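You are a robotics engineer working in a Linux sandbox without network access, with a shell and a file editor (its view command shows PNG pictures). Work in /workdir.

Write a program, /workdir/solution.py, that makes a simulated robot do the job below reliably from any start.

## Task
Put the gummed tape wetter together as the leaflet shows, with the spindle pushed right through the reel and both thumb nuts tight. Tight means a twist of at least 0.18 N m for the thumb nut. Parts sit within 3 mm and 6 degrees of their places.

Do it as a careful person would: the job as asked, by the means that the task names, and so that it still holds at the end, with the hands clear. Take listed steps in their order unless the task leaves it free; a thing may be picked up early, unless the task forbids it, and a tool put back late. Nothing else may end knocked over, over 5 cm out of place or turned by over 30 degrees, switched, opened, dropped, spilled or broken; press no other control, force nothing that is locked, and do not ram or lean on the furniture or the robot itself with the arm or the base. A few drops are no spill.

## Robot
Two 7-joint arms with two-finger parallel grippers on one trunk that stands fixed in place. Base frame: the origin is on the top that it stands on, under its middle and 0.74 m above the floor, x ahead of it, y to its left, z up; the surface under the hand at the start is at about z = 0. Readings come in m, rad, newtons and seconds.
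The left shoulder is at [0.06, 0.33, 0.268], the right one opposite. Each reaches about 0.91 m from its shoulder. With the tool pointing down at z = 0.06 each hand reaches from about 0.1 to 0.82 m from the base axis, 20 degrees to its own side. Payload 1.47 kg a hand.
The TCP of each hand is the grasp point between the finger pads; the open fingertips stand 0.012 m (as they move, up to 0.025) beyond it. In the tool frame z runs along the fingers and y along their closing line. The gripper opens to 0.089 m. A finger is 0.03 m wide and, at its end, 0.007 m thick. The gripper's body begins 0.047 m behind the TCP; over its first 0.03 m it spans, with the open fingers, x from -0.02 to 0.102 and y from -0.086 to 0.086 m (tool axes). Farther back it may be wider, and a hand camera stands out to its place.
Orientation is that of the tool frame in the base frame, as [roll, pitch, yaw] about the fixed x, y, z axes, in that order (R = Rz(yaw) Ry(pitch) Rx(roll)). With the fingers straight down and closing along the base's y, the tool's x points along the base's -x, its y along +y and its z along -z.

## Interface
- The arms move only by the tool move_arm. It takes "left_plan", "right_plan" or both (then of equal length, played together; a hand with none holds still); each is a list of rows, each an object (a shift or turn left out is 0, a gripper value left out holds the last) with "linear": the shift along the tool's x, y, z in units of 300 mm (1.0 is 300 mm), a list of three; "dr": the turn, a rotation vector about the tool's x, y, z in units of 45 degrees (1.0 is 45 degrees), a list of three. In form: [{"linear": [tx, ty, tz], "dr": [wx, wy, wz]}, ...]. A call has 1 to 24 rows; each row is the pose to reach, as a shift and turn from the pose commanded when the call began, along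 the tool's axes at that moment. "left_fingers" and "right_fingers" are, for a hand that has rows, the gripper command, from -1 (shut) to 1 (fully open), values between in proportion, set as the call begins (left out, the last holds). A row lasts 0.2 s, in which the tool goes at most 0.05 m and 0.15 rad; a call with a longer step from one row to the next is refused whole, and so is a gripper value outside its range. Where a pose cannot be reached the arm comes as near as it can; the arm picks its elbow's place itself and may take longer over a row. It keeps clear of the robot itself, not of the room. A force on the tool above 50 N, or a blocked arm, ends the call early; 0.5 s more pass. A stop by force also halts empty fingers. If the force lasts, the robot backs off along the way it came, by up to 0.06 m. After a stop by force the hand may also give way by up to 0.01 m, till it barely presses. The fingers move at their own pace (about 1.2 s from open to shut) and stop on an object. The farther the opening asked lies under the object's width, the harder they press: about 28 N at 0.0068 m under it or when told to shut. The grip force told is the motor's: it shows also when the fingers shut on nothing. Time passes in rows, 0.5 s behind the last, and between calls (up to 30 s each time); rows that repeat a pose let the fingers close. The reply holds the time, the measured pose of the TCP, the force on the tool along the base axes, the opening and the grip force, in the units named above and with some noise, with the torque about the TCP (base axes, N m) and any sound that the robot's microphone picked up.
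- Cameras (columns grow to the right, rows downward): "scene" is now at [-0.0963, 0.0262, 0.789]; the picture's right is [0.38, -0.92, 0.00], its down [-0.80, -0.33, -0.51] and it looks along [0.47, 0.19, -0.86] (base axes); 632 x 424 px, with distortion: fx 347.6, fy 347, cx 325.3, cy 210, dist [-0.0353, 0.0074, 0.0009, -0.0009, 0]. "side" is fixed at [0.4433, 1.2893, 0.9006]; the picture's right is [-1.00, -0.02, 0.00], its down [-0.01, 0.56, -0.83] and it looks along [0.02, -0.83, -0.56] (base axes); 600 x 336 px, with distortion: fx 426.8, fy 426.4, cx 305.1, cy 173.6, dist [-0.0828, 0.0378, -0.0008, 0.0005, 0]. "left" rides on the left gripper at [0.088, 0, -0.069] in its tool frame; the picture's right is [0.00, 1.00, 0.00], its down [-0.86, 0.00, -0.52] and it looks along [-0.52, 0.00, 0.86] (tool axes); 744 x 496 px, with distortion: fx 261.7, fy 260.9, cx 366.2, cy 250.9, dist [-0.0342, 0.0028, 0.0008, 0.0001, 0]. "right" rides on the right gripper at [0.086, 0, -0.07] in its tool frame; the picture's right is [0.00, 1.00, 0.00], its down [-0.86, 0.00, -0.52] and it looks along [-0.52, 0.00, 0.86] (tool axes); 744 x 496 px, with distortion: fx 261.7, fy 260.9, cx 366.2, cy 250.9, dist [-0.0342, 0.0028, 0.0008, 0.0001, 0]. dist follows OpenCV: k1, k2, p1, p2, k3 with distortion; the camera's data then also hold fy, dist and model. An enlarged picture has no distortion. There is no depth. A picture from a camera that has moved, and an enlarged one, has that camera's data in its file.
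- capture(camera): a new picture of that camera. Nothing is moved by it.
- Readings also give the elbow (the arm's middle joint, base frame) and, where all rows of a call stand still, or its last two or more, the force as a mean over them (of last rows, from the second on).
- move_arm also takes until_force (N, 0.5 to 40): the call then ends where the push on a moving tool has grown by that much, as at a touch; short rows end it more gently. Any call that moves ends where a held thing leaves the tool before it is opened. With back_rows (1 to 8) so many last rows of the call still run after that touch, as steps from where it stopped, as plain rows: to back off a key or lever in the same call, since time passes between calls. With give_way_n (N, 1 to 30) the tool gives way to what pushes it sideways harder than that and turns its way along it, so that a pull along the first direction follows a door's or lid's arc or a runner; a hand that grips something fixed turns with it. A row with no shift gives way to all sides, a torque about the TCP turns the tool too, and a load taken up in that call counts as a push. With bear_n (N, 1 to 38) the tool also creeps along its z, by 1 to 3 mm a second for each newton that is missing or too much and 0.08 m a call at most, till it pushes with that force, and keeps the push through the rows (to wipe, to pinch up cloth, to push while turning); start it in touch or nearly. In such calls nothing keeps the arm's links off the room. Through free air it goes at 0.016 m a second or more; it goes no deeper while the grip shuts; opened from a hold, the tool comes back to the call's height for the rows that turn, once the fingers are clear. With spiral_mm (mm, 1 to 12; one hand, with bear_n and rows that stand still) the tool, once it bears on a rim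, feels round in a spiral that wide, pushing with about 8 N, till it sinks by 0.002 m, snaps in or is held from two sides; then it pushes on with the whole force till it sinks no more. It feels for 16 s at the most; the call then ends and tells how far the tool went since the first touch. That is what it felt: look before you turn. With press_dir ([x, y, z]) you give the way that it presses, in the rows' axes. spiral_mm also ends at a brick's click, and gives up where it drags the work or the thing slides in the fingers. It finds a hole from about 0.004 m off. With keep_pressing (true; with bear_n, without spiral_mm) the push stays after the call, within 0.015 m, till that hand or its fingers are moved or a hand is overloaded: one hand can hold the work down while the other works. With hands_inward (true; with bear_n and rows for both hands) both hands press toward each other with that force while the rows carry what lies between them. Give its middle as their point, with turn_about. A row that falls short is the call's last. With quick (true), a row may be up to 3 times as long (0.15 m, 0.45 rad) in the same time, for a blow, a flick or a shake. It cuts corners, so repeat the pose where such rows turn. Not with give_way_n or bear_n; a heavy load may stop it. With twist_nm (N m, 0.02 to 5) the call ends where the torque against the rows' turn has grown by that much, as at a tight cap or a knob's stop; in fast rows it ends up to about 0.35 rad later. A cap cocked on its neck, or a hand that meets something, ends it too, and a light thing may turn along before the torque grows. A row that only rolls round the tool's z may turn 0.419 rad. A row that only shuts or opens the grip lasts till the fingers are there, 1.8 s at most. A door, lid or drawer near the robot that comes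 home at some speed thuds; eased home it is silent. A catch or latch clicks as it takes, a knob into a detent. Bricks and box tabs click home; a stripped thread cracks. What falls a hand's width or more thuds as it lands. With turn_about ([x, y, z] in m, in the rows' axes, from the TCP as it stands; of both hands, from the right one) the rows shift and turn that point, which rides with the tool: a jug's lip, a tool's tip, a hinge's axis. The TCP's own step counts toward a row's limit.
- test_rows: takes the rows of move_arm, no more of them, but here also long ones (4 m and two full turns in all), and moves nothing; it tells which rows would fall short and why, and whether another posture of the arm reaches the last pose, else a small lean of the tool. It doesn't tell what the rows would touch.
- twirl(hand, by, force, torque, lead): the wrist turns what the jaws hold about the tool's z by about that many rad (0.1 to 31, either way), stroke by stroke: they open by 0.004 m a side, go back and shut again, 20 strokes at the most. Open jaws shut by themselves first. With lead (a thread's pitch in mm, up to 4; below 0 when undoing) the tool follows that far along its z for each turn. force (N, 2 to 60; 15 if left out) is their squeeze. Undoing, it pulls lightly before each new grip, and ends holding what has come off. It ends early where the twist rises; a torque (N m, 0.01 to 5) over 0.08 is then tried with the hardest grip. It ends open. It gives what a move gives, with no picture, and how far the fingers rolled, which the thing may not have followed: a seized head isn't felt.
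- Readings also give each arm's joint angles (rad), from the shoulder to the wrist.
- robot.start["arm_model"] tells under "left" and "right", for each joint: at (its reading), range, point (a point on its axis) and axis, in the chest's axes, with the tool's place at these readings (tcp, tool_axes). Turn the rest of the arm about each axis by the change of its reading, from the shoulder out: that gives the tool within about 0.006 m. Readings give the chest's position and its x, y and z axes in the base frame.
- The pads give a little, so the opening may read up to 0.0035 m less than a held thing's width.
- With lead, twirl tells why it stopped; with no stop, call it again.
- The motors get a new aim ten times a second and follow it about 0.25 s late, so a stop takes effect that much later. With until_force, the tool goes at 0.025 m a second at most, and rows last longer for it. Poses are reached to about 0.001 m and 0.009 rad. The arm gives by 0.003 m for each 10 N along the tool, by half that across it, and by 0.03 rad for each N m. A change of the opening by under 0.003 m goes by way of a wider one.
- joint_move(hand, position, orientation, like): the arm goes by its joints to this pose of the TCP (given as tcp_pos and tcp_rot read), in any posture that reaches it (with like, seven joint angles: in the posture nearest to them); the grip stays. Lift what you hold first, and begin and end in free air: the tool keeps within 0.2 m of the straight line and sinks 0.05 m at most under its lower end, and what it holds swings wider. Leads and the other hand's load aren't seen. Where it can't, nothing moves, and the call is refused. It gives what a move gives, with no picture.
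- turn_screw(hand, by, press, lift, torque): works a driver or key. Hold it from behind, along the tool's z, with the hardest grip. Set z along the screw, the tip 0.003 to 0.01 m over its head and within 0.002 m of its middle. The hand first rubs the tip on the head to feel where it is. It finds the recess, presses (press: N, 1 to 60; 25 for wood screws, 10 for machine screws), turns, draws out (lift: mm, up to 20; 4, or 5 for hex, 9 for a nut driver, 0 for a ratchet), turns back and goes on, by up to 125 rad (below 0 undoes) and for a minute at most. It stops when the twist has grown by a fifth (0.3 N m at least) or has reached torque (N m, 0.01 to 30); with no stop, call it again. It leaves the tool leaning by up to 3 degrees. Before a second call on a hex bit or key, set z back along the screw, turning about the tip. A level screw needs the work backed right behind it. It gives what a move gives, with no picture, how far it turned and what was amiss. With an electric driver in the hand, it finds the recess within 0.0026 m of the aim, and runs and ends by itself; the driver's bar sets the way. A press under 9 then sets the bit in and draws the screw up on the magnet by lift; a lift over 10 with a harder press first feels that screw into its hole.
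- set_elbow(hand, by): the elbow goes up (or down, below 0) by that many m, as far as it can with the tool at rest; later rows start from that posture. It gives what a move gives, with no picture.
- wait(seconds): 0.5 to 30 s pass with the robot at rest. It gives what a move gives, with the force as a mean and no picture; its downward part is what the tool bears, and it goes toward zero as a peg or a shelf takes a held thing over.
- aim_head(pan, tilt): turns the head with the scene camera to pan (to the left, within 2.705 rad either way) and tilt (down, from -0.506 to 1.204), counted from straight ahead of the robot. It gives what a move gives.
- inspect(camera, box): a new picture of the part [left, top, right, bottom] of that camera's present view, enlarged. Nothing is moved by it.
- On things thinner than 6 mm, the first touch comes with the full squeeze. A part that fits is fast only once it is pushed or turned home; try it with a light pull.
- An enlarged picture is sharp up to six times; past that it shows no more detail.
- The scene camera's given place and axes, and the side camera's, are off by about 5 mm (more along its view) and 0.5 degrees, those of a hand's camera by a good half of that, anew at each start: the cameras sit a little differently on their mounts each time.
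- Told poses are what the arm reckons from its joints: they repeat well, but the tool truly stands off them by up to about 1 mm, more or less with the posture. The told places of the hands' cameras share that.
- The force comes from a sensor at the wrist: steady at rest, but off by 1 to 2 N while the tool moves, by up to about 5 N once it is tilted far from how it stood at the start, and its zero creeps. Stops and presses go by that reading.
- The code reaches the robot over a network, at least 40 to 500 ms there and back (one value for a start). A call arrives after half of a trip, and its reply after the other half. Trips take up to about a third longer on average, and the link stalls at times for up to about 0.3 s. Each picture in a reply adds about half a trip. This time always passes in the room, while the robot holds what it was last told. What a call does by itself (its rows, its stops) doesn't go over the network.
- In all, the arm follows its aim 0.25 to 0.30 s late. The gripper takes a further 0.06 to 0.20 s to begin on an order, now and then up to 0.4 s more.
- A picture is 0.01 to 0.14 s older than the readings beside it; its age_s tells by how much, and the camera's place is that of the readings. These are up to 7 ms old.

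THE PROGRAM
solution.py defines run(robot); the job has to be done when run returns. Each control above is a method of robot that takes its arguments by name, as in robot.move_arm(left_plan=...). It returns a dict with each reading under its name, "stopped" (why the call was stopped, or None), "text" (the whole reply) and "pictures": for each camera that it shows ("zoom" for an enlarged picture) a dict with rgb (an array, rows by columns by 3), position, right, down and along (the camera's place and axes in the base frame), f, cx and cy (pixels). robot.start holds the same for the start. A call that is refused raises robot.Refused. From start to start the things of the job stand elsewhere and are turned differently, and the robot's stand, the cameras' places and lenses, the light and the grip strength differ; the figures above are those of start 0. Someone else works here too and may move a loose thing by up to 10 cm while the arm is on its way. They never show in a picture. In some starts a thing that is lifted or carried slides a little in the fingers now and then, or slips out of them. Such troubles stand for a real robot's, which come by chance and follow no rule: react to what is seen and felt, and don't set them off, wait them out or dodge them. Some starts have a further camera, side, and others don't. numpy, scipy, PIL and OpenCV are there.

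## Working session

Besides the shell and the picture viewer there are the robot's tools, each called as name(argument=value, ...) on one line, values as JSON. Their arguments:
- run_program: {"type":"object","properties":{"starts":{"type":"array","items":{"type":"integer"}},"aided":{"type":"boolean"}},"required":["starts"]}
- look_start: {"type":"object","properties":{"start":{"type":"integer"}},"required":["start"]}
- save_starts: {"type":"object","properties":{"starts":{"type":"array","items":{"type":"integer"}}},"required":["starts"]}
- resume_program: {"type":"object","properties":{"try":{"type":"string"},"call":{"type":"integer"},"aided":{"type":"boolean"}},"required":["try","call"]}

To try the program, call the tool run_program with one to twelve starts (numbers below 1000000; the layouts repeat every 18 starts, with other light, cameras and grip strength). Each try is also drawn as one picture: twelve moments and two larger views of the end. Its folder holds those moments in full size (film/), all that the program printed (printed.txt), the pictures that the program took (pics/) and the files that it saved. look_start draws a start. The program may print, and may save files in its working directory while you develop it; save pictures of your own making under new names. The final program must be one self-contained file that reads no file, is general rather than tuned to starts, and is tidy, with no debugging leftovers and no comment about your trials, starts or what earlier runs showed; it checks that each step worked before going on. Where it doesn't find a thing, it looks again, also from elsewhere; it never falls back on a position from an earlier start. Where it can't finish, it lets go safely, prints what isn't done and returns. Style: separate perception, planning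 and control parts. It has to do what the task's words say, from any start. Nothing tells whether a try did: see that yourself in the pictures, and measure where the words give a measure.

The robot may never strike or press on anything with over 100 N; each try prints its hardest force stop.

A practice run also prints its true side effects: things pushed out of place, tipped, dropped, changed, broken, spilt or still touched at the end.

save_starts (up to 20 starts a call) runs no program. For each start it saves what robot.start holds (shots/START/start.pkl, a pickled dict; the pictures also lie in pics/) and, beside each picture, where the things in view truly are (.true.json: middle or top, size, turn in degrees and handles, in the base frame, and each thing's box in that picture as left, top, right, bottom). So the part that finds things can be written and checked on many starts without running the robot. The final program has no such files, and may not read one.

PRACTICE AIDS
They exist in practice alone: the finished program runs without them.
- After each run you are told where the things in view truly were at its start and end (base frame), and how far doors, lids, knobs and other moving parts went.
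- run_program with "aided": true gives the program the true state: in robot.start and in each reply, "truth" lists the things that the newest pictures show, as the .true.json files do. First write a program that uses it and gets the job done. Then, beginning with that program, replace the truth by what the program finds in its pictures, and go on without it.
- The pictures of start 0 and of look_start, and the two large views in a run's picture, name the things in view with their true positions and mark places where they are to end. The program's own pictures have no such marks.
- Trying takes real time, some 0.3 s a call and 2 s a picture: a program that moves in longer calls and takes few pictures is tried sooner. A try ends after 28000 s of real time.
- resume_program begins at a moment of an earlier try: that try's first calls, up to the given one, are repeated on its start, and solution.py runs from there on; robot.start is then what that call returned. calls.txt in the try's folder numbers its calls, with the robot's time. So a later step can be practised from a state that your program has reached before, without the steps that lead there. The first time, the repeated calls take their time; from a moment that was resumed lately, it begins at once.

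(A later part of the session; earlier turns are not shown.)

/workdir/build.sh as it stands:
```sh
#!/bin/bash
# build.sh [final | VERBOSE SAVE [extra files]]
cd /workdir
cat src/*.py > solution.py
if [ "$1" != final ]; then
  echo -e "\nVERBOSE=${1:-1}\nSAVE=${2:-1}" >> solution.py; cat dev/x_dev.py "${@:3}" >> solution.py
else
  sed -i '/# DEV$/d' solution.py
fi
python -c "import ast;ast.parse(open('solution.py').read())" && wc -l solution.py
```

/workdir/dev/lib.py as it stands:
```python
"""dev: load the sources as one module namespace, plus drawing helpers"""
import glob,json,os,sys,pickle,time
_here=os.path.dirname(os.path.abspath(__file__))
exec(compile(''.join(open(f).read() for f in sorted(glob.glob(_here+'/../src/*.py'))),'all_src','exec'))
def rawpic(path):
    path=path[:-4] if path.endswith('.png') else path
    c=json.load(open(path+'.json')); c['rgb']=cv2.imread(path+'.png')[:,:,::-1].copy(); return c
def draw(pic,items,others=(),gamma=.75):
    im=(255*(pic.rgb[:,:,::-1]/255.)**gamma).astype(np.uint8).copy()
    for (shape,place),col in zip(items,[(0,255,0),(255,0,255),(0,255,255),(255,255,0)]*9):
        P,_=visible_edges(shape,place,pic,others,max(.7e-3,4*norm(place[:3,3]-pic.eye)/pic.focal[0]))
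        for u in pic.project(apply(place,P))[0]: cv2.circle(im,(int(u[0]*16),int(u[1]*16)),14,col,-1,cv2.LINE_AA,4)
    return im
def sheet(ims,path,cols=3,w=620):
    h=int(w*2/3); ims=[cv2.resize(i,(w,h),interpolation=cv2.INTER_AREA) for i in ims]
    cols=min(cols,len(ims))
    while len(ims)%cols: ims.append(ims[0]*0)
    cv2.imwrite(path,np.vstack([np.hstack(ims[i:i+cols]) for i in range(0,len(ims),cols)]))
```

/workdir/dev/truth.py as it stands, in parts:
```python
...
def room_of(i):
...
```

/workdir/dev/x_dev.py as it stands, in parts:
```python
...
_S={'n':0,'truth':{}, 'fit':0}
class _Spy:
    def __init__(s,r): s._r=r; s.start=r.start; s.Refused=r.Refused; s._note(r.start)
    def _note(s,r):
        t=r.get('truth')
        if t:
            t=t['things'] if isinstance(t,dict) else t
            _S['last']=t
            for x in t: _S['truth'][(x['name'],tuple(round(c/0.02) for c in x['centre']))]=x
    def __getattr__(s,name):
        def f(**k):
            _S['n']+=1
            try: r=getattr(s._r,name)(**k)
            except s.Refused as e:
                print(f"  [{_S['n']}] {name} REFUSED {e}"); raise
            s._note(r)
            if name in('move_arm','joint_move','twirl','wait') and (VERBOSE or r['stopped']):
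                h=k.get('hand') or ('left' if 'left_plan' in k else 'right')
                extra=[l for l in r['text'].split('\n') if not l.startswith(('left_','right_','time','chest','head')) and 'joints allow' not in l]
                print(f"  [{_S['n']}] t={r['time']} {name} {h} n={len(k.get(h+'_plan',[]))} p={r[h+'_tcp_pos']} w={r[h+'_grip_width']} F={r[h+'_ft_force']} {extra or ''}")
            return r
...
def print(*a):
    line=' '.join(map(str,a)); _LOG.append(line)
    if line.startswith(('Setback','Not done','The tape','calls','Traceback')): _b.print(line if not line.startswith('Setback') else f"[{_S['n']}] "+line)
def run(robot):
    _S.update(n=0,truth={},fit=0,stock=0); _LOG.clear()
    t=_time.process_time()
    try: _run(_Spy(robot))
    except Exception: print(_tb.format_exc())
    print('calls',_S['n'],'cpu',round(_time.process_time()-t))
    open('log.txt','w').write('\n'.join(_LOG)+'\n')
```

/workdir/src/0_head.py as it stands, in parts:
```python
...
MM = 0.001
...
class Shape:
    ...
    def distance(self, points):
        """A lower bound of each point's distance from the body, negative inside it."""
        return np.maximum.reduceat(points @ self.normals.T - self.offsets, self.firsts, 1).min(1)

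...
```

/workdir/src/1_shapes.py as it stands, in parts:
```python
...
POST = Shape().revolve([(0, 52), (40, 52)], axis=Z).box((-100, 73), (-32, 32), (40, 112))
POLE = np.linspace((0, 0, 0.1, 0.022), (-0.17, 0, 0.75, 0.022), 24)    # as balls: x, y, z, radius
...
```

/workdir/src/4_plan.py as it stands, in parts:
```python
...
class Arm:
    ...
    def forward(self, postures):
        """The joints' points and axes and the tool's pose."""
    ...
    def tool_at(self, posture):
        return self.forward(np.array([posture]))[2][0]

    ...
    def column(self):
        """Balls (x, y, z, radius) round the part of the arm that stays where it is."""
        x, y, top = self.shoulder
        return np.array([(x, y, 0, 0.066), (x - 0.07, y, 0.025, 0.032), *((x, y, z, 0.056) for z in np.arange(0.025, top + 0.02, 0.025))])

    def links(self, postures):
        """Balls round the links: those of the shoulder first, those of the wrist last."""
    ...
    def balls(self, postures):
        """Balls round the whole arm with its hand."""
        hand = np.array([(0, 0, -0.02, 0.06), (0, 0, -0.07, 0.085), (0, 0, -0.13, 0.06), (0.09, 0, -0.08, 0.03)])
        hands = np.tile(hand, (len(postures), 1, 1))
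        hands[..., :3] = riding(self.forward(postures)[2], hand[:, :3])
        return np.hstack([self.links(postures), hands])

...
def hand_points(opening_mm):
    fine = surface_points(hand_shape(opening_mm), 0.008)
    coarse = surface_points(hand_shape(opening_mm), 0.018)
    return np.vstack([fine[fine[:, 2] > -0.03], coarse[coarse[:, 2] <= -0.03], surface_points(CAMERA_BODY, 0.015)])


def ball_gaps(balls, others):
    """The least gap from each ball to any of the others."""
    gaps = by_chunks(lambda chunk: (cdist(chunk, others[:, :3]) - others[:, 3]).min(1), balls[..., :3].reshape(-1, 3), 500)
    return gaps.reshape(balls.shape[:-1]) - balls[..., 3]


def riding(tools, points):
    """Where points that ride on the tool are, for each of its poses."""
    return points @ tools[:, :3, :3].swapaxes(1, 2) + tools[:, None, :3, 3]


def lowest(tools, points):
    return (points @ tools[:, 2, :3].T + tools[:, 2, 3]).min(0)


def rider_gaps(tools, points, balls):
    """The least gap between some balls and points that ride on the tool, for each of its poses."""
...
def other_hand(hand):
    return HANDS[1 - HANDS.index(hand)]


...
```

View /workdir/runs/021_start60/film.png

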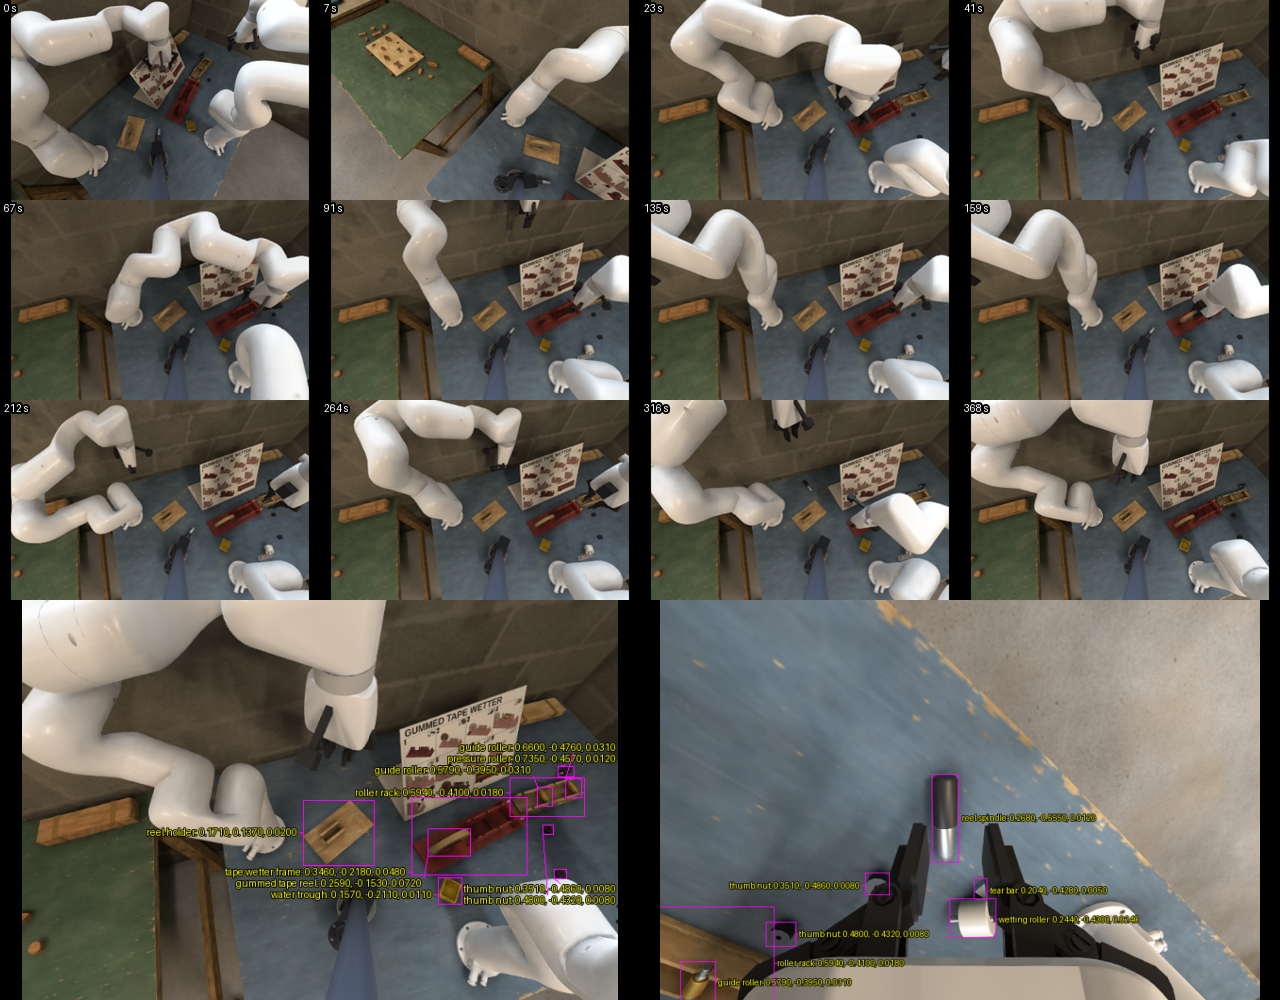

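```bash
cd /workdir; python - <<'EOF'
s=open('dev/x_dev.py').read()
s=s.replace('''print(f"  [{_S['n']}] {name} REFUSED {e}"); raise''','''print(f"  [{_S['n']}] {name} REFUSED {e}")
                if name=='joint_move': print('  JM',dict(ok=0,hand=k['hand'],to=np.round(k['like'],3).tolist(),left=s._last['left_joint angles'],right=s._last['right_joint angles'],w=s._last[k['hand']+'_grip_width']))
                raise''')
s=s.replace('''            s._note(r)
            if name in(''','''            if name=='joint_move': _JM.append(dict(ok=1,hand=k['hand'],to=np.round(k['like'],3).tolist(),got=r[k['hand']+'_joint angles'],left=s._last['left_joint angles'],right=s._last['right_joint angles'],w=s._last[k['hand']+'_grip_width']))
            s._note(r)
            if name in(''')
s=s.replace("    def _note(s,r):\n","    def _note(s,r):\n        if 'left_joint angles' in r: s._last=r\n")
s=s.replace("_LOG=[]\n","_LOG=[]; _JM=[]\n").replace("_LOG.clear()\n","_LOG.clear(); _JM.clear()\n")
s+="    open('jm.txt','w').write('\\n'.join(map(repr,_JM))+'\\n')\n"
open('dev/x_dev.py','w').write(s)
EOF
./build.sh 1 1; sed -n '/\[27[5-9]\]/,/\[292\]/p' runs/021_start55/log.txt | cut -c1-140
```

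```text
2109 solution.py
  [275] t=514.1 joint_move right n=0 p=[0.215, 0.3275, 0.3002] w=0.0319 F=[0.6, -0.7, 0.1] 
  [276] t=516.7 joint_move right n=0 p=[0.0369, 0.1371, 0.2785] w=0.0319 F=[0.2, -0.2, -0.1] 
  [277] t=518.5 joint_move right n=0 p=[0.0468, 0.1132, 0.1167] w=0.0319 F=[0.4, -0.3, -0.3] 
  [278] t=519.6 move_arm right n=1 p=[0.0469, 0.1131, 0.1167] w=0.0391 F=[0.4, -0.6, -0.2] 
  [279] fit76 thumb nut sup 0.95 len 0.143 at [0.048 0.112 0.005] d [ 0.9 -1.4  0. ] [-0.  0.  0.]
  [280] t=521.3 move_arm right n=3 p=[0.0475, 0.1118, 0.0614] w=0.0391 F=[1.0, -0.5, -0.2] 
  [281] fit77 thumb nut sup 0.94 len 0.143 at [0.048 0.112 0.005] d [ 0.1 -0.2  0.4] [-0.  0.  0.]
  [282] t=524.1 move_arm right n=9 p=[0.048, 0.1114, 0.0266] w=0.0391 F=[0.3, -0.7, 0.0] 
  [283] t=525.7 move_arm right n=1 p=[0.048, 0.1116, 0.0267] w=0.0258 F=[0.6, -0.4, 0.2] 
  [284] t=527.6 move_arm right n=6 p=[0.0476, 0.1112, 0.1187] w=0.0258 F=[0.8, -0.4, -0.4] 
  [285] joint_move REFUSED it found no way there; nothing moved
Setback: joint_move was refused: it found no way there; nothing moved.
  [286] joint_move REFUSED it found no way there; nothing moved
Setback: joint_move was refused: it found no way there; nothing moved.
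  [287] t=533.4 joint_move right n=0 p=[0.2249, 0.2055, 0.3732] w=0.0258 F=[0.2, -0.3, -0.4] 
  [288] t=535.5 joint_move right n=0 p=[0.2394, 0.3507, 0.1266] w=0.0258 F=[0.4, -0.5, 0.0] 
  [290] fit78 thumb nut sup 0.96 len 0.118 at [0.239 0.351 0.105] d [-0.2 -0.1  0.4] [ 0.  -0.2 -0. ]
  [290] fit79 frame sup 0.75 len 1.827 at [ 0.319  0.224 -0.003] d [-0.4 -0.4 -0.2] [ 0.1  0.1 -0.1]
  [291] t=537.4 move_arm right n=2 p=[0.2405, 0.3514, 0.0986] w=0.0258 F=[0.7, -0.4, 0.1] 
  [293] fit80 thumb nut sup 0.96 len 0.119 at [0.239 0.352 0.077] d [-1.6  0.1 -0.7] [ 0.   0.2 -0. ]
  [293] fit81 frame sup 0.79 len 1.314 at [ 0.319  0.224 -0.003] d [ 0.2  0.2 -0.3] [0.1 0.1 0.1]
  [294] t=539.0 move_arm right n=1 p=[0.2415, 0.3511, 0.0976] w=0.0258 F=[0.3, -0.3, 0.0] 
  [295] t=540.9 move_arm right n=13 p=[0.2412, 0.3516, 0.0903] w=0.0258 F=[0.5, -0.1, 0.2] ["stopped in row 6 (right hand): the force on the
   short 5.5 True
  [296] t=546.5 move_arm right n=24 p=[0.2391, 0.3509, 0.0898] w=0.0258 F=[0.7, 6.0, -2.7] 
  [297] t=548.4 move_arm right n=5 p=[0.2388, 0.3514, 0.0898] w=0.0258 F=[1.1, 3.9, -2.2] 
   strokes -0.0 2.4000000000000004
  [298] t=550.1 move_arm right n=1 p=[0.2388, 0.3514, 0.0896] w=0.0334 F=[0.3, -0.3, 0.4] 
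  [299] t=552.6 move_arm right n=8 p=[0.2396, 0.3511, 0.084] w=0.0334 F=[0.4, -0.5, 0.1] 
  [300] t=554.0 move_arm right n=1 p=[0.2398, 0.3519, 0.0843] w=0.0251 F=[1.5, 3.8, -0.1] 
  [301] t=556.5 move_arm right n=7 p=[0.2402, 0.3519, 0.0839] w=0.0251 F=[2.1, 3.3, 0.4] 
   stroke 2.4 -0.02 False
  [302] t=558.2 move_arm right n=1 p=[0.2402, 0.3519, 0.0839] w=0.0331 F=[0.4, -0.5, 0.3] 
  [303] t=560.7 move_arm right n=8 p=[0.2397, 0.3503, 0.0836] w=0.0331 F=[0.0, -0.5, 0.0] 
  [304] t=562.0 move_arm right n=1 p=[0.24, 0.3519, 0.0839] w=0.0255 F=[1.8, 5.3, 0.1] 
  [305] t=564.4 move_arm right n=7 p=[0.2402, 0.3518, 0.0836] w=0.0255 F=[2.3, 5.9, 0.2] 
   stroke 4.8 0.03 False
  [306] t=566.2 move_arm right n=1 p=[0.2402, 0.3519, 0.0835] w=0.0334 F=[0.4, -0.3, 0.2] 
  [307] t=568.4 move_arm right n=7 p=[0.2398, 0.3509, 0.0835] w=0.0334 F=[0.6, -0.4, 0.2] 
  [308] t=569.7 move_arm right n=1 p=[0.2403, 0.3518, 0.084] w=0.0255 F=[1.2, 3.4, 0.4] 
  [309] t=572.1 move_arm right n=7 p=[0.2396, 0.3518, 0.0834] w=0.0255 F=[0.1, 3.6, 0.0] 
   stroke 7.2 0.03 False
  [310] t=573.4 move_arm right n=1 p=[0.2395, 0.3507, 0.084] w=0.0331 F=[0.3, -0.6, 0.1] 
  [311] t=576.3 move_arm right n=7 p=[0.2406, 0.3513, 0.0853] w=0.0331 F=[0.4, -0.8, 0.3] 
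  [312] t=577.8 move_arm right n=1 p=[0.2403, 0.3518, 0.0845] w=0.0255 F=[1.1, 3.2, 0.1] 
  [313] t=580.0 move_arm right n=7 p=[0.2395, 0.3517, 0.0843] w=0.0251 F=[0.6, 5.5, 0.0] 
   stroke 9.6 0.04 False
  [314] t=581.5 move_arm right n=1 p=[0.2395, 0.3517, 0.0842] w=0.0331 F=[0.3, -0.2, 0.2] 
  [315] t=584.6 move_arm right n=8 p=[0.2396, 0.3504, 0.0836] w=0.0331 F=[0.6, -0.4, 0.3] 
  [316] t=586.2 move_arm right n=1 p=[0.24, 0.3519, 0.0838] w=0.0255 F=[2.0, 5.6, -0.1] 
  [317] t=588.7 move_arm right n=7 p=[0.2397, 0.3518, 0.0835] w=0.0255 F=[1.1, 3.1, 0.2] 
   stroke 12.0 0.02 False
  [318] t=590.2 move_arm right n=1 p=[0.2397, 0.3518, 0.0833] w=0.0334 F=[0.4, -0.4, -0.1] 
  [319] t=592.4 move_arm right n=7 p=[0.2401, 0.3508, 0.0842] w=0.0334 F=[0.0, -0.5, -0.4] 
  [320] t=593.9 move_arm right n=1 p=[0.2402, 0.3517, 0.0841] w=0.0247 F=[1.6, 4.1, -0.1] 
  [321] t=596.2 move_arm right n=7 p=[0.2394, 0.3516, 0.0839] w=0.0247 F=[0.0, 1.9, 0.5] 
   stroke 14.4 0.03 False
  [322] t=597.6 move_arm right n=1 p=[0.24, 0.3509, 0.0835] w=0.0331 F=[0.2, -0.5, 0.2] 
  [323] t=599.9 move_arm right n=8 p=[0.2391, 0.3507, 0.0839] w=0.0331 F=[0.3, -0.5, 0.2] 
  [324] t=601.2 move_arm right n=1 p=[0.24, 0.3519, 0.084] w=0.0255 F=[1.5, 4.0, -0.1] 
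  [325] t=603.4 move_arm right n=7 p=[0.2396, 0.3517, 0.0836] w=0.0255 F=[1.8, 6.5, 0.0] 
   stroke 16.8 0.02 False
  [326] t=605.4 move_arm right n=1 p=[0.2396, 0.3518, 0.0835] w=0.0334 F=[0.6, -0.6, 0.1] 
  [327] t=607.6 move_arm right n=7 p=[0.2401, 0.3509, 0.084] w=0.0334 F=[0.3, -0.5, 0.2] 
  [328] t=609.1 move_arm right n=1 p=[0.24, 0.3519, 0.084] w=0.0255 F=[1.0, 3.9, 0.1] 
  [329] t=611.4 move_arm right n=7 p=[0.2398, 0.3517, 0.0836] w=0.0251 F=[2.0, 5.3, 0.0] 
   stroke 19.2 0.02 False
  [330] t=613.1 move_arm right n=1 p=[0.2397, 0.3518, 0.0836] w=0.0331 F=[0.8, -0.5, -0.2] 
  [331] t=615.4 move_arm right n=7 p=[0.2397, 0.3507, 0.0837] w=0.0331 F=[0.2, -0.7, -0.1] 
  [332] t=616.8 move_arm right n=1 p=[0.2402, 0.3518, 0.0839] w=0.0255 F=[1.3, 3.6, 0.1] 
  [333] t=618.9 move_arm right n=7 p=[0.2394, 0.3515, 0.0836] w=0.0255 F=[0.8, 4.7, 0.0] 
   stroke 21.6 0.02 False
  [334] t=620.4 move_arm right n=1 p=[0.2394, 0.3514, 0.0835] w=0.0334 F=[0.6, -0.4, -0.1] 
  [335] t=622.8 move_arm right n=8 p=[0.2401, 0.3508, 0.0842] w=0.0334 F=[0.4, -0.3, -0.1] 
  [336] t=624.1 move_arm right n=1 p=[0.2405, 0.3517, 0.084] w=0.0255 F=[1.5, 4.0, -0.2] 
  [337] t=626.2 move_arm right n=7 p=[0.2389, 0.3514, 0.0837] w=0.0255 F=[0.8, 3.9, -0.2] 
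   stroke 24.0 0.03 False
  [338] t=628.0 move_arm right n=1 p=[0.239, 0.3514, 0.0837] w=0.0334 F=[0.7, -0.7, 0.0] 
  [339] t=630.4 move_arm right n=8 p=[0.2397, 0.3506, 0.0842] w=0.0334 F=[0.8, -0.3, 0.1] 
  [340] t=632.0 move_arm right n=1 p=[0.2403, 0.3519, 0.0842] w=0.0251 F=[2.4, 3.8, -0.1] 
  [341] t=634.1 move_arm right n=7 p=[0.2395, 0.3516, 0.0837] w=0.0251 F=[0.2, 4.0, 0.1] 
   stroke 26.4 0.02 False
  [342] t=636.2 move_arm right n=1 p=[0.2395, 0.3516, 0.0836] w=0.0331 F=[0.6, -0.8, -0.1] 
  [343] t=638.5 move_arm right n=7 p=[0.24, 0.3504, 0.0839] w=0.0331 F=[0.4, -0.7, -0.2] 
  [344] t=640.1 move_arm right n=1 p=[0.2404, 0.3517, 0.084] w=0.0258 F=[2.3, 5.2, 0.1] 
  [345] t=642.2 move_arm right n=7 p=[0.2394, 0.3516, 0.0836] w=0.0258 F=[0.5, 2.6, 0.2] 
   stroke 28.8 0.01 False
  [346] t=643.5 move_arm right n=1 p=[0.2396, 0.3506, 0.0836] w=0.0334 F=[0.4, -0.5, 0.3] 
  [347] t=646.6 move_arm right n=8 p=[0.2397, 0.3509, 0.0849] w=0.0334 F=[0.5, -0.9, 0.2] 
  [348] t=648.0 move_arm right n=1 p=[0.2401, 0.3519, 0.0852] w=0.0251 F=[1.2, 3.5, 0.0] 
  [349] t=650.1 move_arm right n=7 p=[0.2398, 0.3518, 0.0847] w=0.0251 F=[0.0, 2.8, 0.0] 
   stroke 31.2 0.03 False
  [350] t=652.2 move_arm right n=1 p=[0.2402, 0.3509, 0.0846] w=0.0331 F=[0.7, -0.7, -0.2] 
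  [351] t=654.5 move_arm right n=8 p=[0.2399, 0.3504, 0.0841] w=0.0331 F=[0.7, -0.5, -0.1] 
  [352] t=655.9 move_arm right n=1 p=[0.2402, 0.3519, 0.0846] w=0.0255 F=[1.9, 4.3, 0.0] 
  [353] t=657.5 move_arm right n=7 p=[0.2399, 0.3503, 0.0844] w=0.0255 F=[0.1, -3.1, 0.6] ['stopped in row 5 (right hand): the torque grew b
   stroke 32.4 -0.04 True
  [354] t=658.9 move_arm right n=1 p=[0.24, 0.3513, 0.084] w=0.0334 F=[0.5, -0.7, -0.3] 
  [355] t=660.4 move_arm right n=4 p=[0.2394, 0.3525, 0.0832] w=0.0334 F=[0.2, -0.9, -0.4] 
  [356] t=661.7 move_arm right n=1 p=[0.2396, 0.3522, 0.0836] w=0.0258 F=[0.2, -4.3, 0.9] 
  [357] t=662.8 move_arm right n=1 p=[0.2396, 0.3521, 0.0835] w=0.0258 F=[0.7, -2.7, 0.8] 
  [358] t=663.7 move_arm right n=1 p=[0.2396, 0.3522, 0.0835] w=0.0258 F=[0.5, -5.9, 1.6] 
  [359] t=664.6 move_arm right n=1 p=[0.2388, 0.3526, 0.0835] w=0.0255 F=[-1.0, -1.9, 0.4] 
  [360] t=665.5 move_arm right n=1 p=[0.2399, 0.3518, 0.0835] w=0.0251 F=[0.8, -0.3, 0.5] 
  [361] t=666.5 move_arm right n=1 p=[0.2396, 0.3523, 0.0835] w=0.0251 F=[0.1, -4.3, 1.4] 
  [362] t=667.4 move_arm right n=1 p=[0.2392, 0.3529, 0.0835] w=0.0251 F=[1.1, 1.2, -0.1] 
   twists [0.14 0.19 0.13 0.11 0.25 0.31]
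  [363] t=668.5 move_arm right n=1 p=[0.2392, 0.3528, 0.0835] w=0.0338 F=[0.6, -0.9, -0.1] 
  [364] t=670.2 move_arm right n=4 p=[0.2395, 0.3537, 0.1251] w=0.0338 F=[0.3, -0.9, 0.2] 
  [366] fit82 frame sup 0.76 len 1.887 at [ 0.319  0.223 -0.003] d [-0.5  0.1 -0.5] [ 0.  -0.   0.1]
  [366] fit83 thumb nut sup 0.90 len 0.144 at [0.24  0.351 0.063] d [-0.2 -0.3  0.7] [ 0. -0. -0.]
== thumb nut right 31.7 relay
  [367] t=681.2 joint_move right n=0 p=[0.24, 0.3535, 0.1393] w=0.0338 F=[0.3, -0.8, -0.7] 
  [368] t=684.2 joint_move right n=0 p=[0.1462, -0.0238, 0.1403] w=0.0338 F=[0.6, -1.2, -0.4] 
  [369] t=685.3 joint_move right n=0 p=[0.1456, -0.023, 0.1176] w=0.0338 F=[0.4, -1.1, -0.6] 
  [370] t=686.4 move_arm right n=1 p=[0.1455, -0.0232, 0.1172] w=0.0391 F=[0.3, -1.3, -0.5] 
  [371] fit84 thumb nut sup 0.91 len 0.144 at [ 0.12  -0.024  0.004] d [-1.1 -0.6  0.3] [0. 0. 0.]
  [372] t=688.0 move_arm right n=3 p=[0.1331, -0.0242, 0.0637] w=0.0391 F=[0.6, -1.3, -0.4] 
  [373] fit85 thumb nut sup 0.94 len 0.144 at [ 0.121 -0.024  0.005] d [0.3 0.3 0.8] [-0.  0.  0.]
  [374] t=690.9 move_arm right n=9 p=[0.1259, -0.0242, 0.0307] w=0.0391 F=[0.6, -1.2, -0.3] 
  [375] t=692.4 move_arm right n=1 p=[0.1259, -0.0243, 0.0308] w=0.0255 F=[0.5, -1.3, -0.2] 
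  [376] t=694.6 move_arm right n=7 p=[0.1429, -0.0247, 0.1208] w=0.0255 F=[0.6, -1.2, -0.7] 
  [377] t=696.7 joint_move right n=0 p=[0.314, -0.1785, 0.0882] w=0.0255 F=[0.5, -1.6, 0.0] 
  [378] t=701.7 move_arm right n=24 p=[0.3147, -0.1785, 0.0308] w=0.0255 F=[0.6, -1.4, 0.3] ["stopped in row 22 (right hand): the force on t
  [379] t=703.1 move_arm right n=1 p=[0.3144, -0.1785, 0.0307] w=0.0334 F=[0.4, -1.4, 0.4] 
  [380] t=705.1 move_arm right n=6 p=[0.3138, -0.1784, 0.1207] w=0.0334 F=[1.0, -1.4, 0.1] 
== thumb nut right 16.1 
  [381] t=707.8 joint_move right n=0 p=[0.3126, -0.1742, 0.117] w=0.0334 F=[0.5, -1.0, 0.0] 
  [382] t=709.2 move_arm right n=1 p=[0.3125, -0.1743, 0.1169] w=0.0395 F=[0.4, -1.0, -0.2] 
  [383] fit86 thumb nut sup 0.92 len 0.143 at [ 0.311 -0.176  0.005] d [-1.6  1.5  0. ] [ 0.1  0.  -0. ]
  [384] t=710.8 move_arm right n=3 p=[0.3113, -0.176, 0.0619] w=0.0395 F=[0.4, -0.7, -0.1] 
  [385] t=711.7 move_arm right n=1 p=[0.3112, -0.176, 0.0622] w=0.0395 F=[0.5, -0.6, 0.0] 
  [386] t=712.7 move_arm right n=1 p=[0.3131, -0.1765, 0.062] w=0.0395 F=[0.6, -0.7, 0.0] 
  [387] fit87 thumb nut sup 0.93 len 0.143 at [ 0.312 -0.175  0.005] d [ 0.4 -0.6  0.1] [0. 0. 0.]
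  [388] t=715.5 move_arm right n=9 p=[0.3121, -0.1757, 0.027] w=0.0395 F=[0.5, -0.8, 0.0] 
  [389] t=717.1 move_arm right n=1 p=[0.3122, -0.1756, 0.0272] w=0.0255 F=[0.4, -0.8, 0.2] 
  [390] t=719.2 move_arm right n=7 p=[0.3117, -0.1758, 0.1191] w=0.0255 F=[0.4, -0.9, -0.5] 
  [391] t=721.2 joint_move right n=0 p=[0.3004, -0.1819, 0.1405] w=0.0255 F=[0.7, -0.4, -0.1] 
  [392] t=724.0 joint_move right n=0 p=[0.1555, 0.1218, 0.1398] w=0.0255 F=[0.5, -0.8, -0.5] 
  [393] t=726.0 joint_move right n=0 p=[0.1949, 0.3084, 0.126] w=0.0255 F=[0.3, -0.7, -0.3] 
  [395] fit88 thumb nut sup 0.97 len 0.111 at [0.194 0.307 0.104] d [1.4 0.4 0.3] [-0.   0.1  0. ]
  [395] fit89 frame sup 0.82 len 2.358 at [ 0.318  0.223 -0.003] d [0.5 0.2 0.9] [-0.2 -0.1 -0.1]
  [396] t=727.8 move_arm right n=2 p=[0.1953, 0.3096, 0.0993] w=0.0255 F=[0.4, -0.8, 0.0] 
  [398] fit90 thumb nut sup 0.97 len 0.111 at [0.195 0.308 0.078] d [ 0.   0.2 -0.2] [-0.   0.1  0. ]
  [398] fit91 frame sup 0.83 len 1.866 at [ 0.319  0.223 -0.003] d [-0.2  0.   0.1] [-0.1  0.  -0.1]
  [399] t=729.4 move_arm right n=1 p=[0.1952, 0.3094, 0.0991] w=0.0255 F=[0.4, -0.7, 0.1] 
  [400] t=731.3 move_arm right n=13 p=[0.195, 0.3088, 0.0911] w=0.0255 F=[0.4, -0.2, -0.2] ["stopped in row 6 (right hand): the force on the
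   short 5.5 True
  [401] t=737.0 move_arm right n=24 p=[0.1952, 0.3088, 0.0907] w=0.0255 F=[0.0, 3.0, -2.8] 
   strokes -0.2 2.2
  [402] t=738.7 move_arm right n=1 p=[0.1953, 0.3089, 0.0908] w=0.0331 F=[0.8, -0.9, -0.1] 
  [403] t=740.8 move_arm right n=7 p=[0.195, 0.3085, 0.0844] w=0.0331 F=[0.4, -0.7, -0.3] 
  [404] t=742.4 move_arm right n=1 p=[0.1951, 0.3092, 0.085] w=0.0255 F=[0.6, -1.2, 0.1] 
  [405] t=744.4 move_arm right n=6 p=[0.1952, 0.3083, 0.0849] w=0.0255 F=[0.9, -3.7, 0.5] 
   stroke 2.4 0.04 False
  [406] t=745.5 move_arm right n=1 p=[0.1948, 0.3092, 0.0845] w=0.0334 F=[0.2, -0.8, 0.0] 
  [407] t=747.9 move_arm right n=8 p=[0.1952, 0.3087, 0.0843] w=0.0334 F=[0.8, -0.6, 0.2] 
  [408] t=749.4 move_arm right n=1 p=[0.195, 0.3088, 0.0846] w=0.0251 F=[0.4, -0.3, 0.2] 
  [409] t=751.5 move_arm right n=7 p=[0.1952, 0.3088, 0.0842] w=0.0247 F=[0.3, -0.6, -0.1] 
   stroke 4.8 0.02 False
  [410] t=752.8 move_arm right n=1 p=[0.1952, 0.3089, 0.0848] w=0.0331 F=[0.6, -0.6, 0.1] 
  [411] t=755.2 move_arm right n=8 p=[0.1951, 0.3093, 0.0848] w=0.0331 F=[0.5, -0.8, 0.1] 
  [412] t=756.7 move_arm right n=1 p=[0.1954, 0.3093, 0.0841] w=0.0255 F=[1.1, -0.9, 0.1] 
  [413] t=758.8 move_arm right n=7 p=[0.1953, 0.3082, 0.0838] w=0.0255 F=[1.7, -4.1, 0.1] 
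   stroke 7.2 0.01 False
  [414] t=760.1 move_arm right n=1 p=[0.1945, 0.3093, 0.0849] w=0.0334 F=[0.6, -0.5, -0.1] 
  [415] t=762.5 move_arm right n=8 p=[0.1955, 0.3085, 0.085] w=0.0334 F=[0.5, -0.7, 0.3] 
  [416] t=763.8 move_arm right n=1 p=[0.1953, 0.3092, 0.0843] w=0.0255 F=[-0.2, 0.2, 0.1] 
  [417] t=766.0 move_arm right n=7 p=[0.1953, 0.3087, 0.084] w=0.0255 F=[0.5, -2.5, 0.2] 
   stroke 9.6 0.03 False
  [418] t=767.1 move_arm right n=1 p=[0.1952, 0.3091, 0.0844] w=0.0331 F=[0.7, -0.4, -0.3] 
  [419] t=769.4 move_arm right n=8 p=[0.1955, 0.3095, 0.0843] w=0.0331 F=[0.4, -0.4, -0.2] 
  [420] t=770.8 move_arm right n=1 p=[0.1957, 0.3098, 0.0846] w=0.0255 F=[0.2, -0.4, 0.2] 
  [421] t=772.9 move_arm right n=7 p=[0.1952, 0.3082, 0.0841] w=0.0255 F=[0.9, -3.1, 0.0] 
   stroke 12.0 0.01 False
  [422] t=774.0 move_arm right n=1 p=[0.1947, 0.3091, 0.0851] w=0.0331 F=[0.4, -0.7, 0.3] 
  [423] t=776.5 move_arm right n=8 p=[0.195, 0.3095, 0.0851] w=0.0331 F=[0.3, -0.7, 0.2] 
  [424] t=777.9 move_arm right n=1 p=[0.1954, 0.3093, 0.0848] w=0.0255 F=[0.7, -0.8, -0.2] 
  [425] t=779.8 move_arm right n=6 p=[0.195, 0.3082, 0.0843] w=0.0255 F=[0.8, -3.9, 0.5] 
   stroke 14.4 0.02 False
  [426] t=780.9 move_arm right n=1 p=[0.1954, 0.3091, 0.0849] w=0.0334 F=[0.4, -0.7, 0.1] 
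  [427] t=783.2 move_arm right n=8 p=[0.1952, 0.3086, 0.0847] w=0.0334 F=[0.5, -1.0, 0.0] 
  [428] t=784.6 move_arm right n=1 p=[0.195, 0.3088, 0.0849] w=0.0247 F=[0.2, -0.6, 0.0] 
  [429] t=786.5 move_arm right n=6 p=[0.1952, 0.3088, 0.0845] w=0.0247 F=[0.2, -0.8, -0.1] 
   stroke 16.8 0.02 False
  [430] t=787.6 move_arm right n=1 p=[0.1953, 0.3088, 0.0845] w=0.0331 F=[0.8, -0.9, -0.1] 
  [431] t=789.8 move_arm right n=7 p=[0.1947, 0.3085, 0.085] w=0.0331 F=[0.6, -0.6, 0.3] 
  [432] t=791.1 move_arm right n=1 p=[0.1952, 0.3089, 0.0848] w=0.0255 F=[0.8, -1.1, 0.1] 
  [433] t=793.2 move_arm right n=7 p=[0.1951, 0.3087, 0.0844] w=0.0255 F=[0.1, -1.8, -0.1] 
   stroke 19.2 -0.03 False
  [434] t=794.4 move_arm right n=1 p=[0.1951, 0.3087, 0.0844] w=0.0334 F=[0.4, -0.8, -0.1] 
  [435] t=796.5 move_arm right n=7 p=[0.1949, 0.3085, 0.0845] w=0.0334 F=[0.1, -0.5, -0.1] 
  [436] t=797.9 move_arm right n=1 p=[0.1954, 0.3095, 0.0853] w=0.0255 F=[1.5, 1.6, 0.0] 
  [437] t=800.0 move_arm right n=7 p=[0.1955, 0.3082, 0.0847] w=0.0251 F=[0.9, -3.3, 0.6] 
   stroke 21.6 -0.01 False
  [438] t=801.7 move_arm right n=1 p=[0.1955, 0.3082, 0.0847] w=0.0331 F=[0.4, -0.5, -0.2] 
  [439] t=804.1 move_arm right n=8 p=[0.1956, 0.3092, 0.0847] w=0.0331 F=[0.5, -0.7, -0.1] 
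  [440] t=805.6 move_arm right n=1 p=[0.1951, 0.3091, 0.0846] w=0.0255 F=[1.1, -1.3, 0.3] 
  [441] t=808.5 move_arm right n=7 p=[0.1952, 0.3087, 0.0842] w=0.0255 F=[0.4, 0.1, -0.3] 
   stroke 24.0 -0.02 False
  [442] t=810.6 move_arm right n=1 p=[0.1954, 0.3095, 0.0845] w=0.0334 F=[0.6, -0.8, -0.1] 
  [443] t=812.8 move_arm right n=7 p=[0.1956, 0.3091, 0.0851] w=0.0334 F=[0.5, -0.7, 0.3] 
  [444] t=814.1 move_arm right n=1 p=[0.1954, 0.3093, 0.0849] w=0.0255 F=[0.5, -0.8, 0.5] 
  [445] t=816.2 move_arm right n=7 p=[0.1953, 0.3083, 0.0846] w=0.0255 F=[0.7, -4.1, 0.9] 
   stroke 26.4 0.01 False
  [446] t=817.6 move_arm right n=1 p=[0.1948, 0.3092, 0.0845] w=0.0334 F=[0.4, -0.5, 0.0] 
  [447] t=819.7 move_arm right n=7 p=[0.1955, 0.3087, 0.085] w=0.0334 F=[0.3, -0.7, 0.1] 
  [448] t=821.5 move_arm right n=1 p=[0.195, 0.3089, 0.0848] w=0.0251 F=[-0.2, -0.4, 0.4] 
  [449] t=823.6 move_arm right n=7 p=[0.1952, 0.3085, 0.0843] w=0.0251 F=[-0.1, -0.4, 0.1] 
   stroke 28.8 -0.02 False
  [450] t=824.9 move_arm right n=1 p=[0.1954, 0.3095, 0.0846] w=0.0331 F=[0.4, -0.6, 0.0] 
  [451] t=827.0 move_arm right n=7 p=[0.1949, 0.3094, 0.0844] w=0.0331 F=[0.2, -0.5, -0.3] 
  [452] t=828.4 move_arm right n=1 p=[0.1952, 0.309, 0.0847] w=0.0258 F=[-0.2, 0.1, 0.1] 
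  [453] t=830.3 move_arm right n=6 p=[0.1953, 0.3087, 0.0843] w=0.0258 F=[-0.4, -0.8, -0.3] 
   stroke 31.2 0.02 False
  [454] t=831.8 move_arm right n=1 p=[0.1956, 0.3088, 0.085] w=0.0334 F=[0.4, -0.6, -0.1] 
  [455] t=834.1 move_arm right n=8 p=[0.1949, 0.3094, 0.0848] w=0.0334 F=[0.2, -0.7, 0.2] 
  [456] t=835.5 move_arm right n=1 p=[0.1957, 0.3096, 0.0851] w=0.0251 F=[0.2, -1.0, 0.7] 
  [457] t=837.3 move_arm right n=7 p=[0.1954, 0.3089, 0.0847] w=0.0247 F=[0.4, 0.7, 0.3] ['stopped in row 6 (right hand): the torque grew by
   stroke 32.6 -0.11 True
  [458] t=838.6 move_arm right n=1 p=[0.1958, 0.3087, 0.0846] w=0.0331 F=[0.3, -0.7, 0.3] 
  [459] t=840.3 move_arm right n=5 p=[0.1951, 0.3076, 0.0848] w=0.0331 F=[0.0, -0.5, -0.1] 
  [460] t=841.7 move_arm right n=1 p=[0.1944, 0.3078, 0.0851] w=0.0255 F=[-1.3, -0.1, -0.3] 
  [461] t=842.6 move_arm right n=1 p=[0.1944, 0.3079, 0.085] w=0.0255 F=[-2.2, 0.2, 0.2] 
  [462] t=843.7 move_arm right n=1 p=[0.1942, 0.3081, 0.0846] w=0.0258 F=[-2.0, 0.1, 0.0] 
  [463] t=844.7 move_arm right n=1 p=[0.1941, 0.308, 0.0844] w=0.0255 F=[-2.2, 1.3, 0.0] 
  [464] t=845.6 move_arm right n=1 p=[0.1947, 0.3086, 0.0845] w=0.0251 F=[-1.9, 1.1, 0.1] 
  [465] t=846.5 move_arm right n=1 p=[0.1945, 0.3086, 0.0845] w=0.0251 F=[-1.6, 0.4, 0.1] 
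  [466] t=847.5 move_arm right n=1 p=[0.194, 0.3084, 0.0845] w=0.0255 F=[-3.2, -0.6, 0.5] 
  [467] t=848.4 move_arm right n=1 p=[0.1953, 0.3088, 0.0845] w=0.0258 F=[0.0, 4.7, -0.1] 
  [468] t=849.3 move_arm right n=1 p=[0.1949, 0.3089, 0.0844] w=0.0255 F=[-1.7, 2.1, -0.1] 
  [469] t=850.2 move_arm right n=1 p=[0.1957, 0.3087, 0.0846] w=0.0251 F=[-0.7, 3.2, 0.0] 
  [470] t=851.2 move_arm right n=1 p=[0.1948, 0.309, 0.0845] w=0.0255 F=[-1.2, 2.7, 0.0] 
  [471] t=852.1 move_arm right n=1 p=[0.196, 0.3081, 0.0846] w=0.0258 F=[-0.4, 1.8, -0.1] 
  [472] t=853.0 move_arm right n=1 p=[0.1961, 0.3079, 0.0846] w=0.0255 F=[0.4, 1.8, -0.1] 
  [473] t=854.0 move_arm right n=1 p=[0.1958, 0.308, 0.0846] w=0.0251 F=[1.2, 2.1, -0.2] 
  [474] t=854.9 move_arm right n=1 p=[0.195, 0.3088, 0.0845] w=0.0255 F=[1.6, 3.9, -0.1] 
  [475] t=855.8 move_arm right n=1 p=[0.1957, 0.3078, 0.0844] w=0.0258 F=[1.0, 1.2, -0.1] 
  [476] t=857.5 move_arm right n=1 p=[0.1955, 0.3077, 0.0845] w=0.0255 F=[0.2, -2.1, 0.0] 
  [477] t=858.5 move_arm right n=1 p=[0.1954, 0.3078, 0.0846] w=0.0251 F=[0.0, -2.5, 0.2] 
  [478] t=859.4 move_arm right n=1 p=[0.1953, 0.3081, 0.0848] w=0.0251 F=[0.6, 0.2, 0.1] 
   twists [0.21 0.13 0.12 0.16 0.26 0.27 0.19 0.12 0.14 0.29 0.21 0.06 0.14 0.33 0.18 0.12 0.14 0.38]
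   stroke 34.9 0.38 True
  [479] t=861.5 move_arm right n=1 p=[0.1953, 0.308, 0.0846] w=0.0331 F=[0.1, -0.9, 0.1] 
  [480] t=863.6 move_arm right n=7 p=[0.1954, 0.3078, 0.0849] w=0.0331 F=[0.5, -1.0, -0.3] 
  [481] t=865.2 move_arm right n=1 p=[0.1947, 0.3083, 0.0852] w=0.0255 F=[-1.1, 0.9, 0.0] 
  [482] t=866.1 move_arm right n=1 p=[0.1942, 0.3077, 0.0848] w=0.0251 F=[-2.8, -0.2, 0.0] 
  [483] t=867.0 move_arm right n=1 p=[0.1939, 0.3076, 0.0847] w=0.0251 F=[-1.9, -2.2, 0.9] 
  [484] t=867.9 move_arm right n=1 p=[0.1939, 0.3079, 0.0845] w=0.0258 F=[-4.1, -0.5, 0.4] 
   twists [0.13 0.35 0.24]
  [485] t=869.9 move_arm right n=1 p=[0.1941, 0.3078, 0.0845] w=0.0334 F=[0.1, -0.7, 0.1] 
  [486] t=871.6 move_arm right n=4 p=[0.195, 0.3069, 0.1266] w=0.0334 F=[0.1, -1.1, 0.1] 
  [488] fit92 frame sup 0.84 len 1.986 at [ 0.318  0.223 -0.002] d [ 0.2 -0.1  0.1] [-0.  0. -0.]
  [488] fit93 thumb nut sup 0.94 len 0.144 at [0.194 0.308 0.064] d [-0.1  0.8 -0. ] [ 0.  0. -0.]
  [489] t=875.1 joint_move right n=0 p=[0.4761, -0.1501, 0.452] w=0.0334 F=[-0.2, -0.4, 0.1] 
The tape wetter is together, and both thumb nuts are tight.
calls 489 cpu 134
```

run_program(starts=[60])

```text
start 60: the program ran to its end; ended at 916 s after 491 calls; force stops 0; side effects: none; picture: runs/022_start60/film.png
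truly, at the start (base frame, m): tape wetter frame middle [0.346, -0.218, 0.048], turned -37.0 degrees; gummed tape reel middle [0.147, 0.146, 0.068], turned -22.0 degrees; reel spindle middle [0.124, -0.015, 0.013], turned -105.0 degrees; water trough middle [0.157, -0.211, 0.011], turned -2.0 degrees; wetting roller middle [0.244, -0.43, 0.024], turned -77.0 degrees; guide roller middle [0.579, -0.395, 0.031], turned -45.0 degrees; pressure roller middle [0.735, -0.457, 0.012], turned 55.0 degrees; guide roller middle [0.66, -0.476, 0.031], turned -45.0 degrees; tear bar middle [0.204, -0.428, 0.005], turned 41.0 degrees; thumb nut middle [0.351, -0.486, 0.008], turned 153.0 degrees; thumb nut middle [0.48, -0.432, 0.008], turned -122.0 degrees; leaflet middle [0.521, -0.082, 0.133], turned -38.0 degrees; roller rack middle [0.594, -0.41, 0.018], turned -45.0 degrees; reel holder middle [0.171, 0.137, 0.02], turned -22.0 degrees
truly, at the end (base frame, m): tape wetter frame middle [0.346, -0.218, 0.048], turned -37.0 degrees; gummed tape reel middle [0.259, -0.15, 0.074], turned -37.0 degrees; reel spindle middle [0.247, -0.166, 0.074], turned -37.0 degrees; water trough middle [0.378, -0.242, 0.023], turned 143.0 degrees; wetting roller middle [0.378, -0.242, 0.042], turned 143.0 degrees; guide roller middle [0.336, -0.211, 0.06], turned -37.0 degrees; pressure roller middle [0.378, -0.242, 0.074], turned 143.0 degrees; guide roller middle [0.419, -0.274, 0.06], turned -37.0 degrees; tear bar middle [0.463, -0.307, 0.054], turned -37.0 degrees; thumb nut middle [0.444, -0.331, 0.066], turned 148.0 degrees; thumb nut middle [0.482, -0.282, 0.066], turned -160.0 degrees; leaflet middle [0.521, -0.082, 0.133], turned -38.0 degrees; roller rack middle [0.595, -0.41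, 0.018], turned -45.0 degrees; reel holder middle [0.171, 0.137, 0.02], turned -22.0 degrees
[88] Setback: the spindle cannot be set down there.
[88] Setback: the spindle cannot be fitted as it is held.
[90] Setback: joint_move was refused: it found no way there; nothing moved.
[92] Setback: joint_move was refused: it found no way there; nothing moved.
[105] Setback: joint_move was refused: it found no way there; nothing moved.
[106] Setback: joint_move was refused: it found no way there; nothing moved.
[108] Setback: joint_move was refused: it found no way there; nothing moved.
[113] Setback: the spindle has to be found again.
The tape wetter is together, and both thumb nuts are tight.
calls 491 cpu 209
```

```bash
cd /workdir/dev; cat > t16.py <<'EOF'
from truth import *
room=room_of(6); arms=room.arms
def classes(hand,q,oq,w):
    arm=arms[hand]; o=arms[other_hand(hand)]; q=np.atleast_2d(q); T=arm.forward(q)[2]; L=arm.links(q); pts=hand_points(round(w/MM)); P=riding(T,pts)
    ob=o.balls(np.array([oq]))[0]
    d=dict(hcol=rider_gaps(T,pts,arm.column()),hocol=rider_gaps(T,pts,o.column()),hpole=rider_gaps(T,pts,POLE),hpost=np.array([POST.distance(p).min() for p in P]),
      hup=np.array([rider_gaps(t[None],pts,l[:7])[0] for t,l in zip(T,L)]),hfore=np.array([rider_gaps(t[None],pts,l[7:11])[0] for t,l in zip(T,L)]),
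      wcol=ball_gaps(L[:,-7:],arm.column()).min(1),wup=np.array([ball_gaps(l[-7:],l[:5]).min() for l in L]),lpole=ball_gaps(L,POLE).min(1),locol=ball_gaps(L,o.column()).min(1),
      hoth=rider_gaps(T,pts,ob),loth=ball_gaps(L[:,2:],ob).min(1),low=lowest(T,pts))
    return {k:int(v.min()/MM) for k,v in d.items()}
def show(d,lim=45): return ' '.join(f'{k}={v}' for k,v in d.items() if v<lim)
if __name__=='__main__':
  for run in sys.argv[1:]:
    for l in open(run+'/log.txt'):
        if l.startswith('  JM'):
            d=eval(l[4:]); h=d['hand']; q0,q1=np.array(d[h]),np.array(d['to']); oq=d[other_hand(h)]
            print('REF',h,q0.round(2),'->',q1.round(2),arms[h].tool_at(q1)[:3,3]); print('    start',show(classes(h,q0,oq,d['w'])),'| path',show(classes(h,np.linspace(q0,q1,30),oq,d['w'])),'| end',show(classes(h,q1,oq,d['w'])))
    for l in open(run+'/jm.txt'):
        d=eval(l); h=d['hand']; s=show(classes(h,d['got'],d[other_hand(h)],d['w']),28); dev=abs(np.array(d['got'])-d['to']).max()
        if s or dev>.1: print('ok',h,np.round(d['got'],2),s,f'dev {dev:.2f}' if dev>.1 else '')
EOF
python t16.py ../runs/022_start60
```

```text
REF left [ 0.88 -0.47  0.13  2.49  0.3   1.42 -2.5 ] -> [ 0.72 -0.69  0.    2.68 -0.38  1.24  2.18] [0.306 0.219 0.22 ]
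    start  | path  | end 
REF left [ 0.88 -0.5   0.1   2.29  0.28  1.65 -2.45] -> [ 0.66 -0.61  0.    2.41 -0.37  1.4   2.07] [0.341 0.215 0.3  ]
    start  | path  | end 
REF left [ 0.88 -0.5   0.1   2.29  0.28  1.65 -2.45] -> [ 0.44 -0.85  0.    2.74 -0.    1.25  1.57] [0.278 0.229 0.22 ]
    start  | path  | end 
REF left [ 0.39 -0.36  0.04  2.42  0.02  1.08  2.34] -> [-0.48 -1.32  0.69  3.07  0.7   1.18 -0.72] [0.282 0.324 0.145]
    start  | path wcol=18 wup=3 | end wcol=18 wup=3
REF left [ 0.39 -0.36  0.04  2.42  0.02  1.08  2.34] -> [-0.48 -1.32  0.69  3.07  0.7   1.18 -0.72] [0.282 0.324 0.145]
    start  | path wcol=18 wup=3 | end wcol=18 wup=3
REF left [-0.5  -1.35  0.72  3.01  0.74  1.26 -0.96] -> [-0.54 -1.44  1.38  3.04  1.4   1.11 -0.1 ] [0.323 0.274 0.088]
    start wcol=32 wup=13 | path wcol=17 wup=-41 lpole=12 | end wcol=17 wup=-41 lpole=12
ok right [-0.32  0.    0.32  1.8   0.    1.34 -1.57]  dev 0.32
ok right [-0.72  0.   -0.15  1.81 -0.    1.33 -2.35]  dev 0.15
ok left [ 1.6  -0.    0.15  1.81 -0.    1.33  2.36] lpole=16 dev 0.15
ok right [-0.74  0.    0.3   1.8   0.    1.34 -2.36]  dev 0.30
ok right [-0.24  0.    0.68  1.81 -0.    1.34 -0.79]  dev 0.68
ok left [-0.47 -1.41  0.59  2.06  0.8   2.28  2.71] lpole=23 
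ok right [ 1.14  0.04  0.26  1.96 -0.01  1.14 -1.37]  dev 0.26
ok right [ 1.14  0.06  0.26  2.01 -0.02  1.07 -1.36]  dev 0.26
ok left [ 1.    0.05  0.1   2.32  0.32  1.04 -2.48]  dev 0.10
ok left [-0.5  -1.35  0.72  3.01  0.74  1.26 -0.96] wup=13 
ok right [ 0.45 -0.74  0.01  3.03  0.1   1.13  2.6 ] hcol=16 
ok left [ 1.39  0.35  0.    1.84  0.    0.95 -1.78] hoth=27 
ok left [ 1.38  0.38  0.01  1.86 -0.    0.9  -1.78] hoth=26 
ok right [-0.01 -0.03  0.12  2.35  0.    0.82 -0.82]  dev 0.12
ok right [-0.01 -0.    0.12  2.36  0.    0.78 -0.81]  dev 0.12
```

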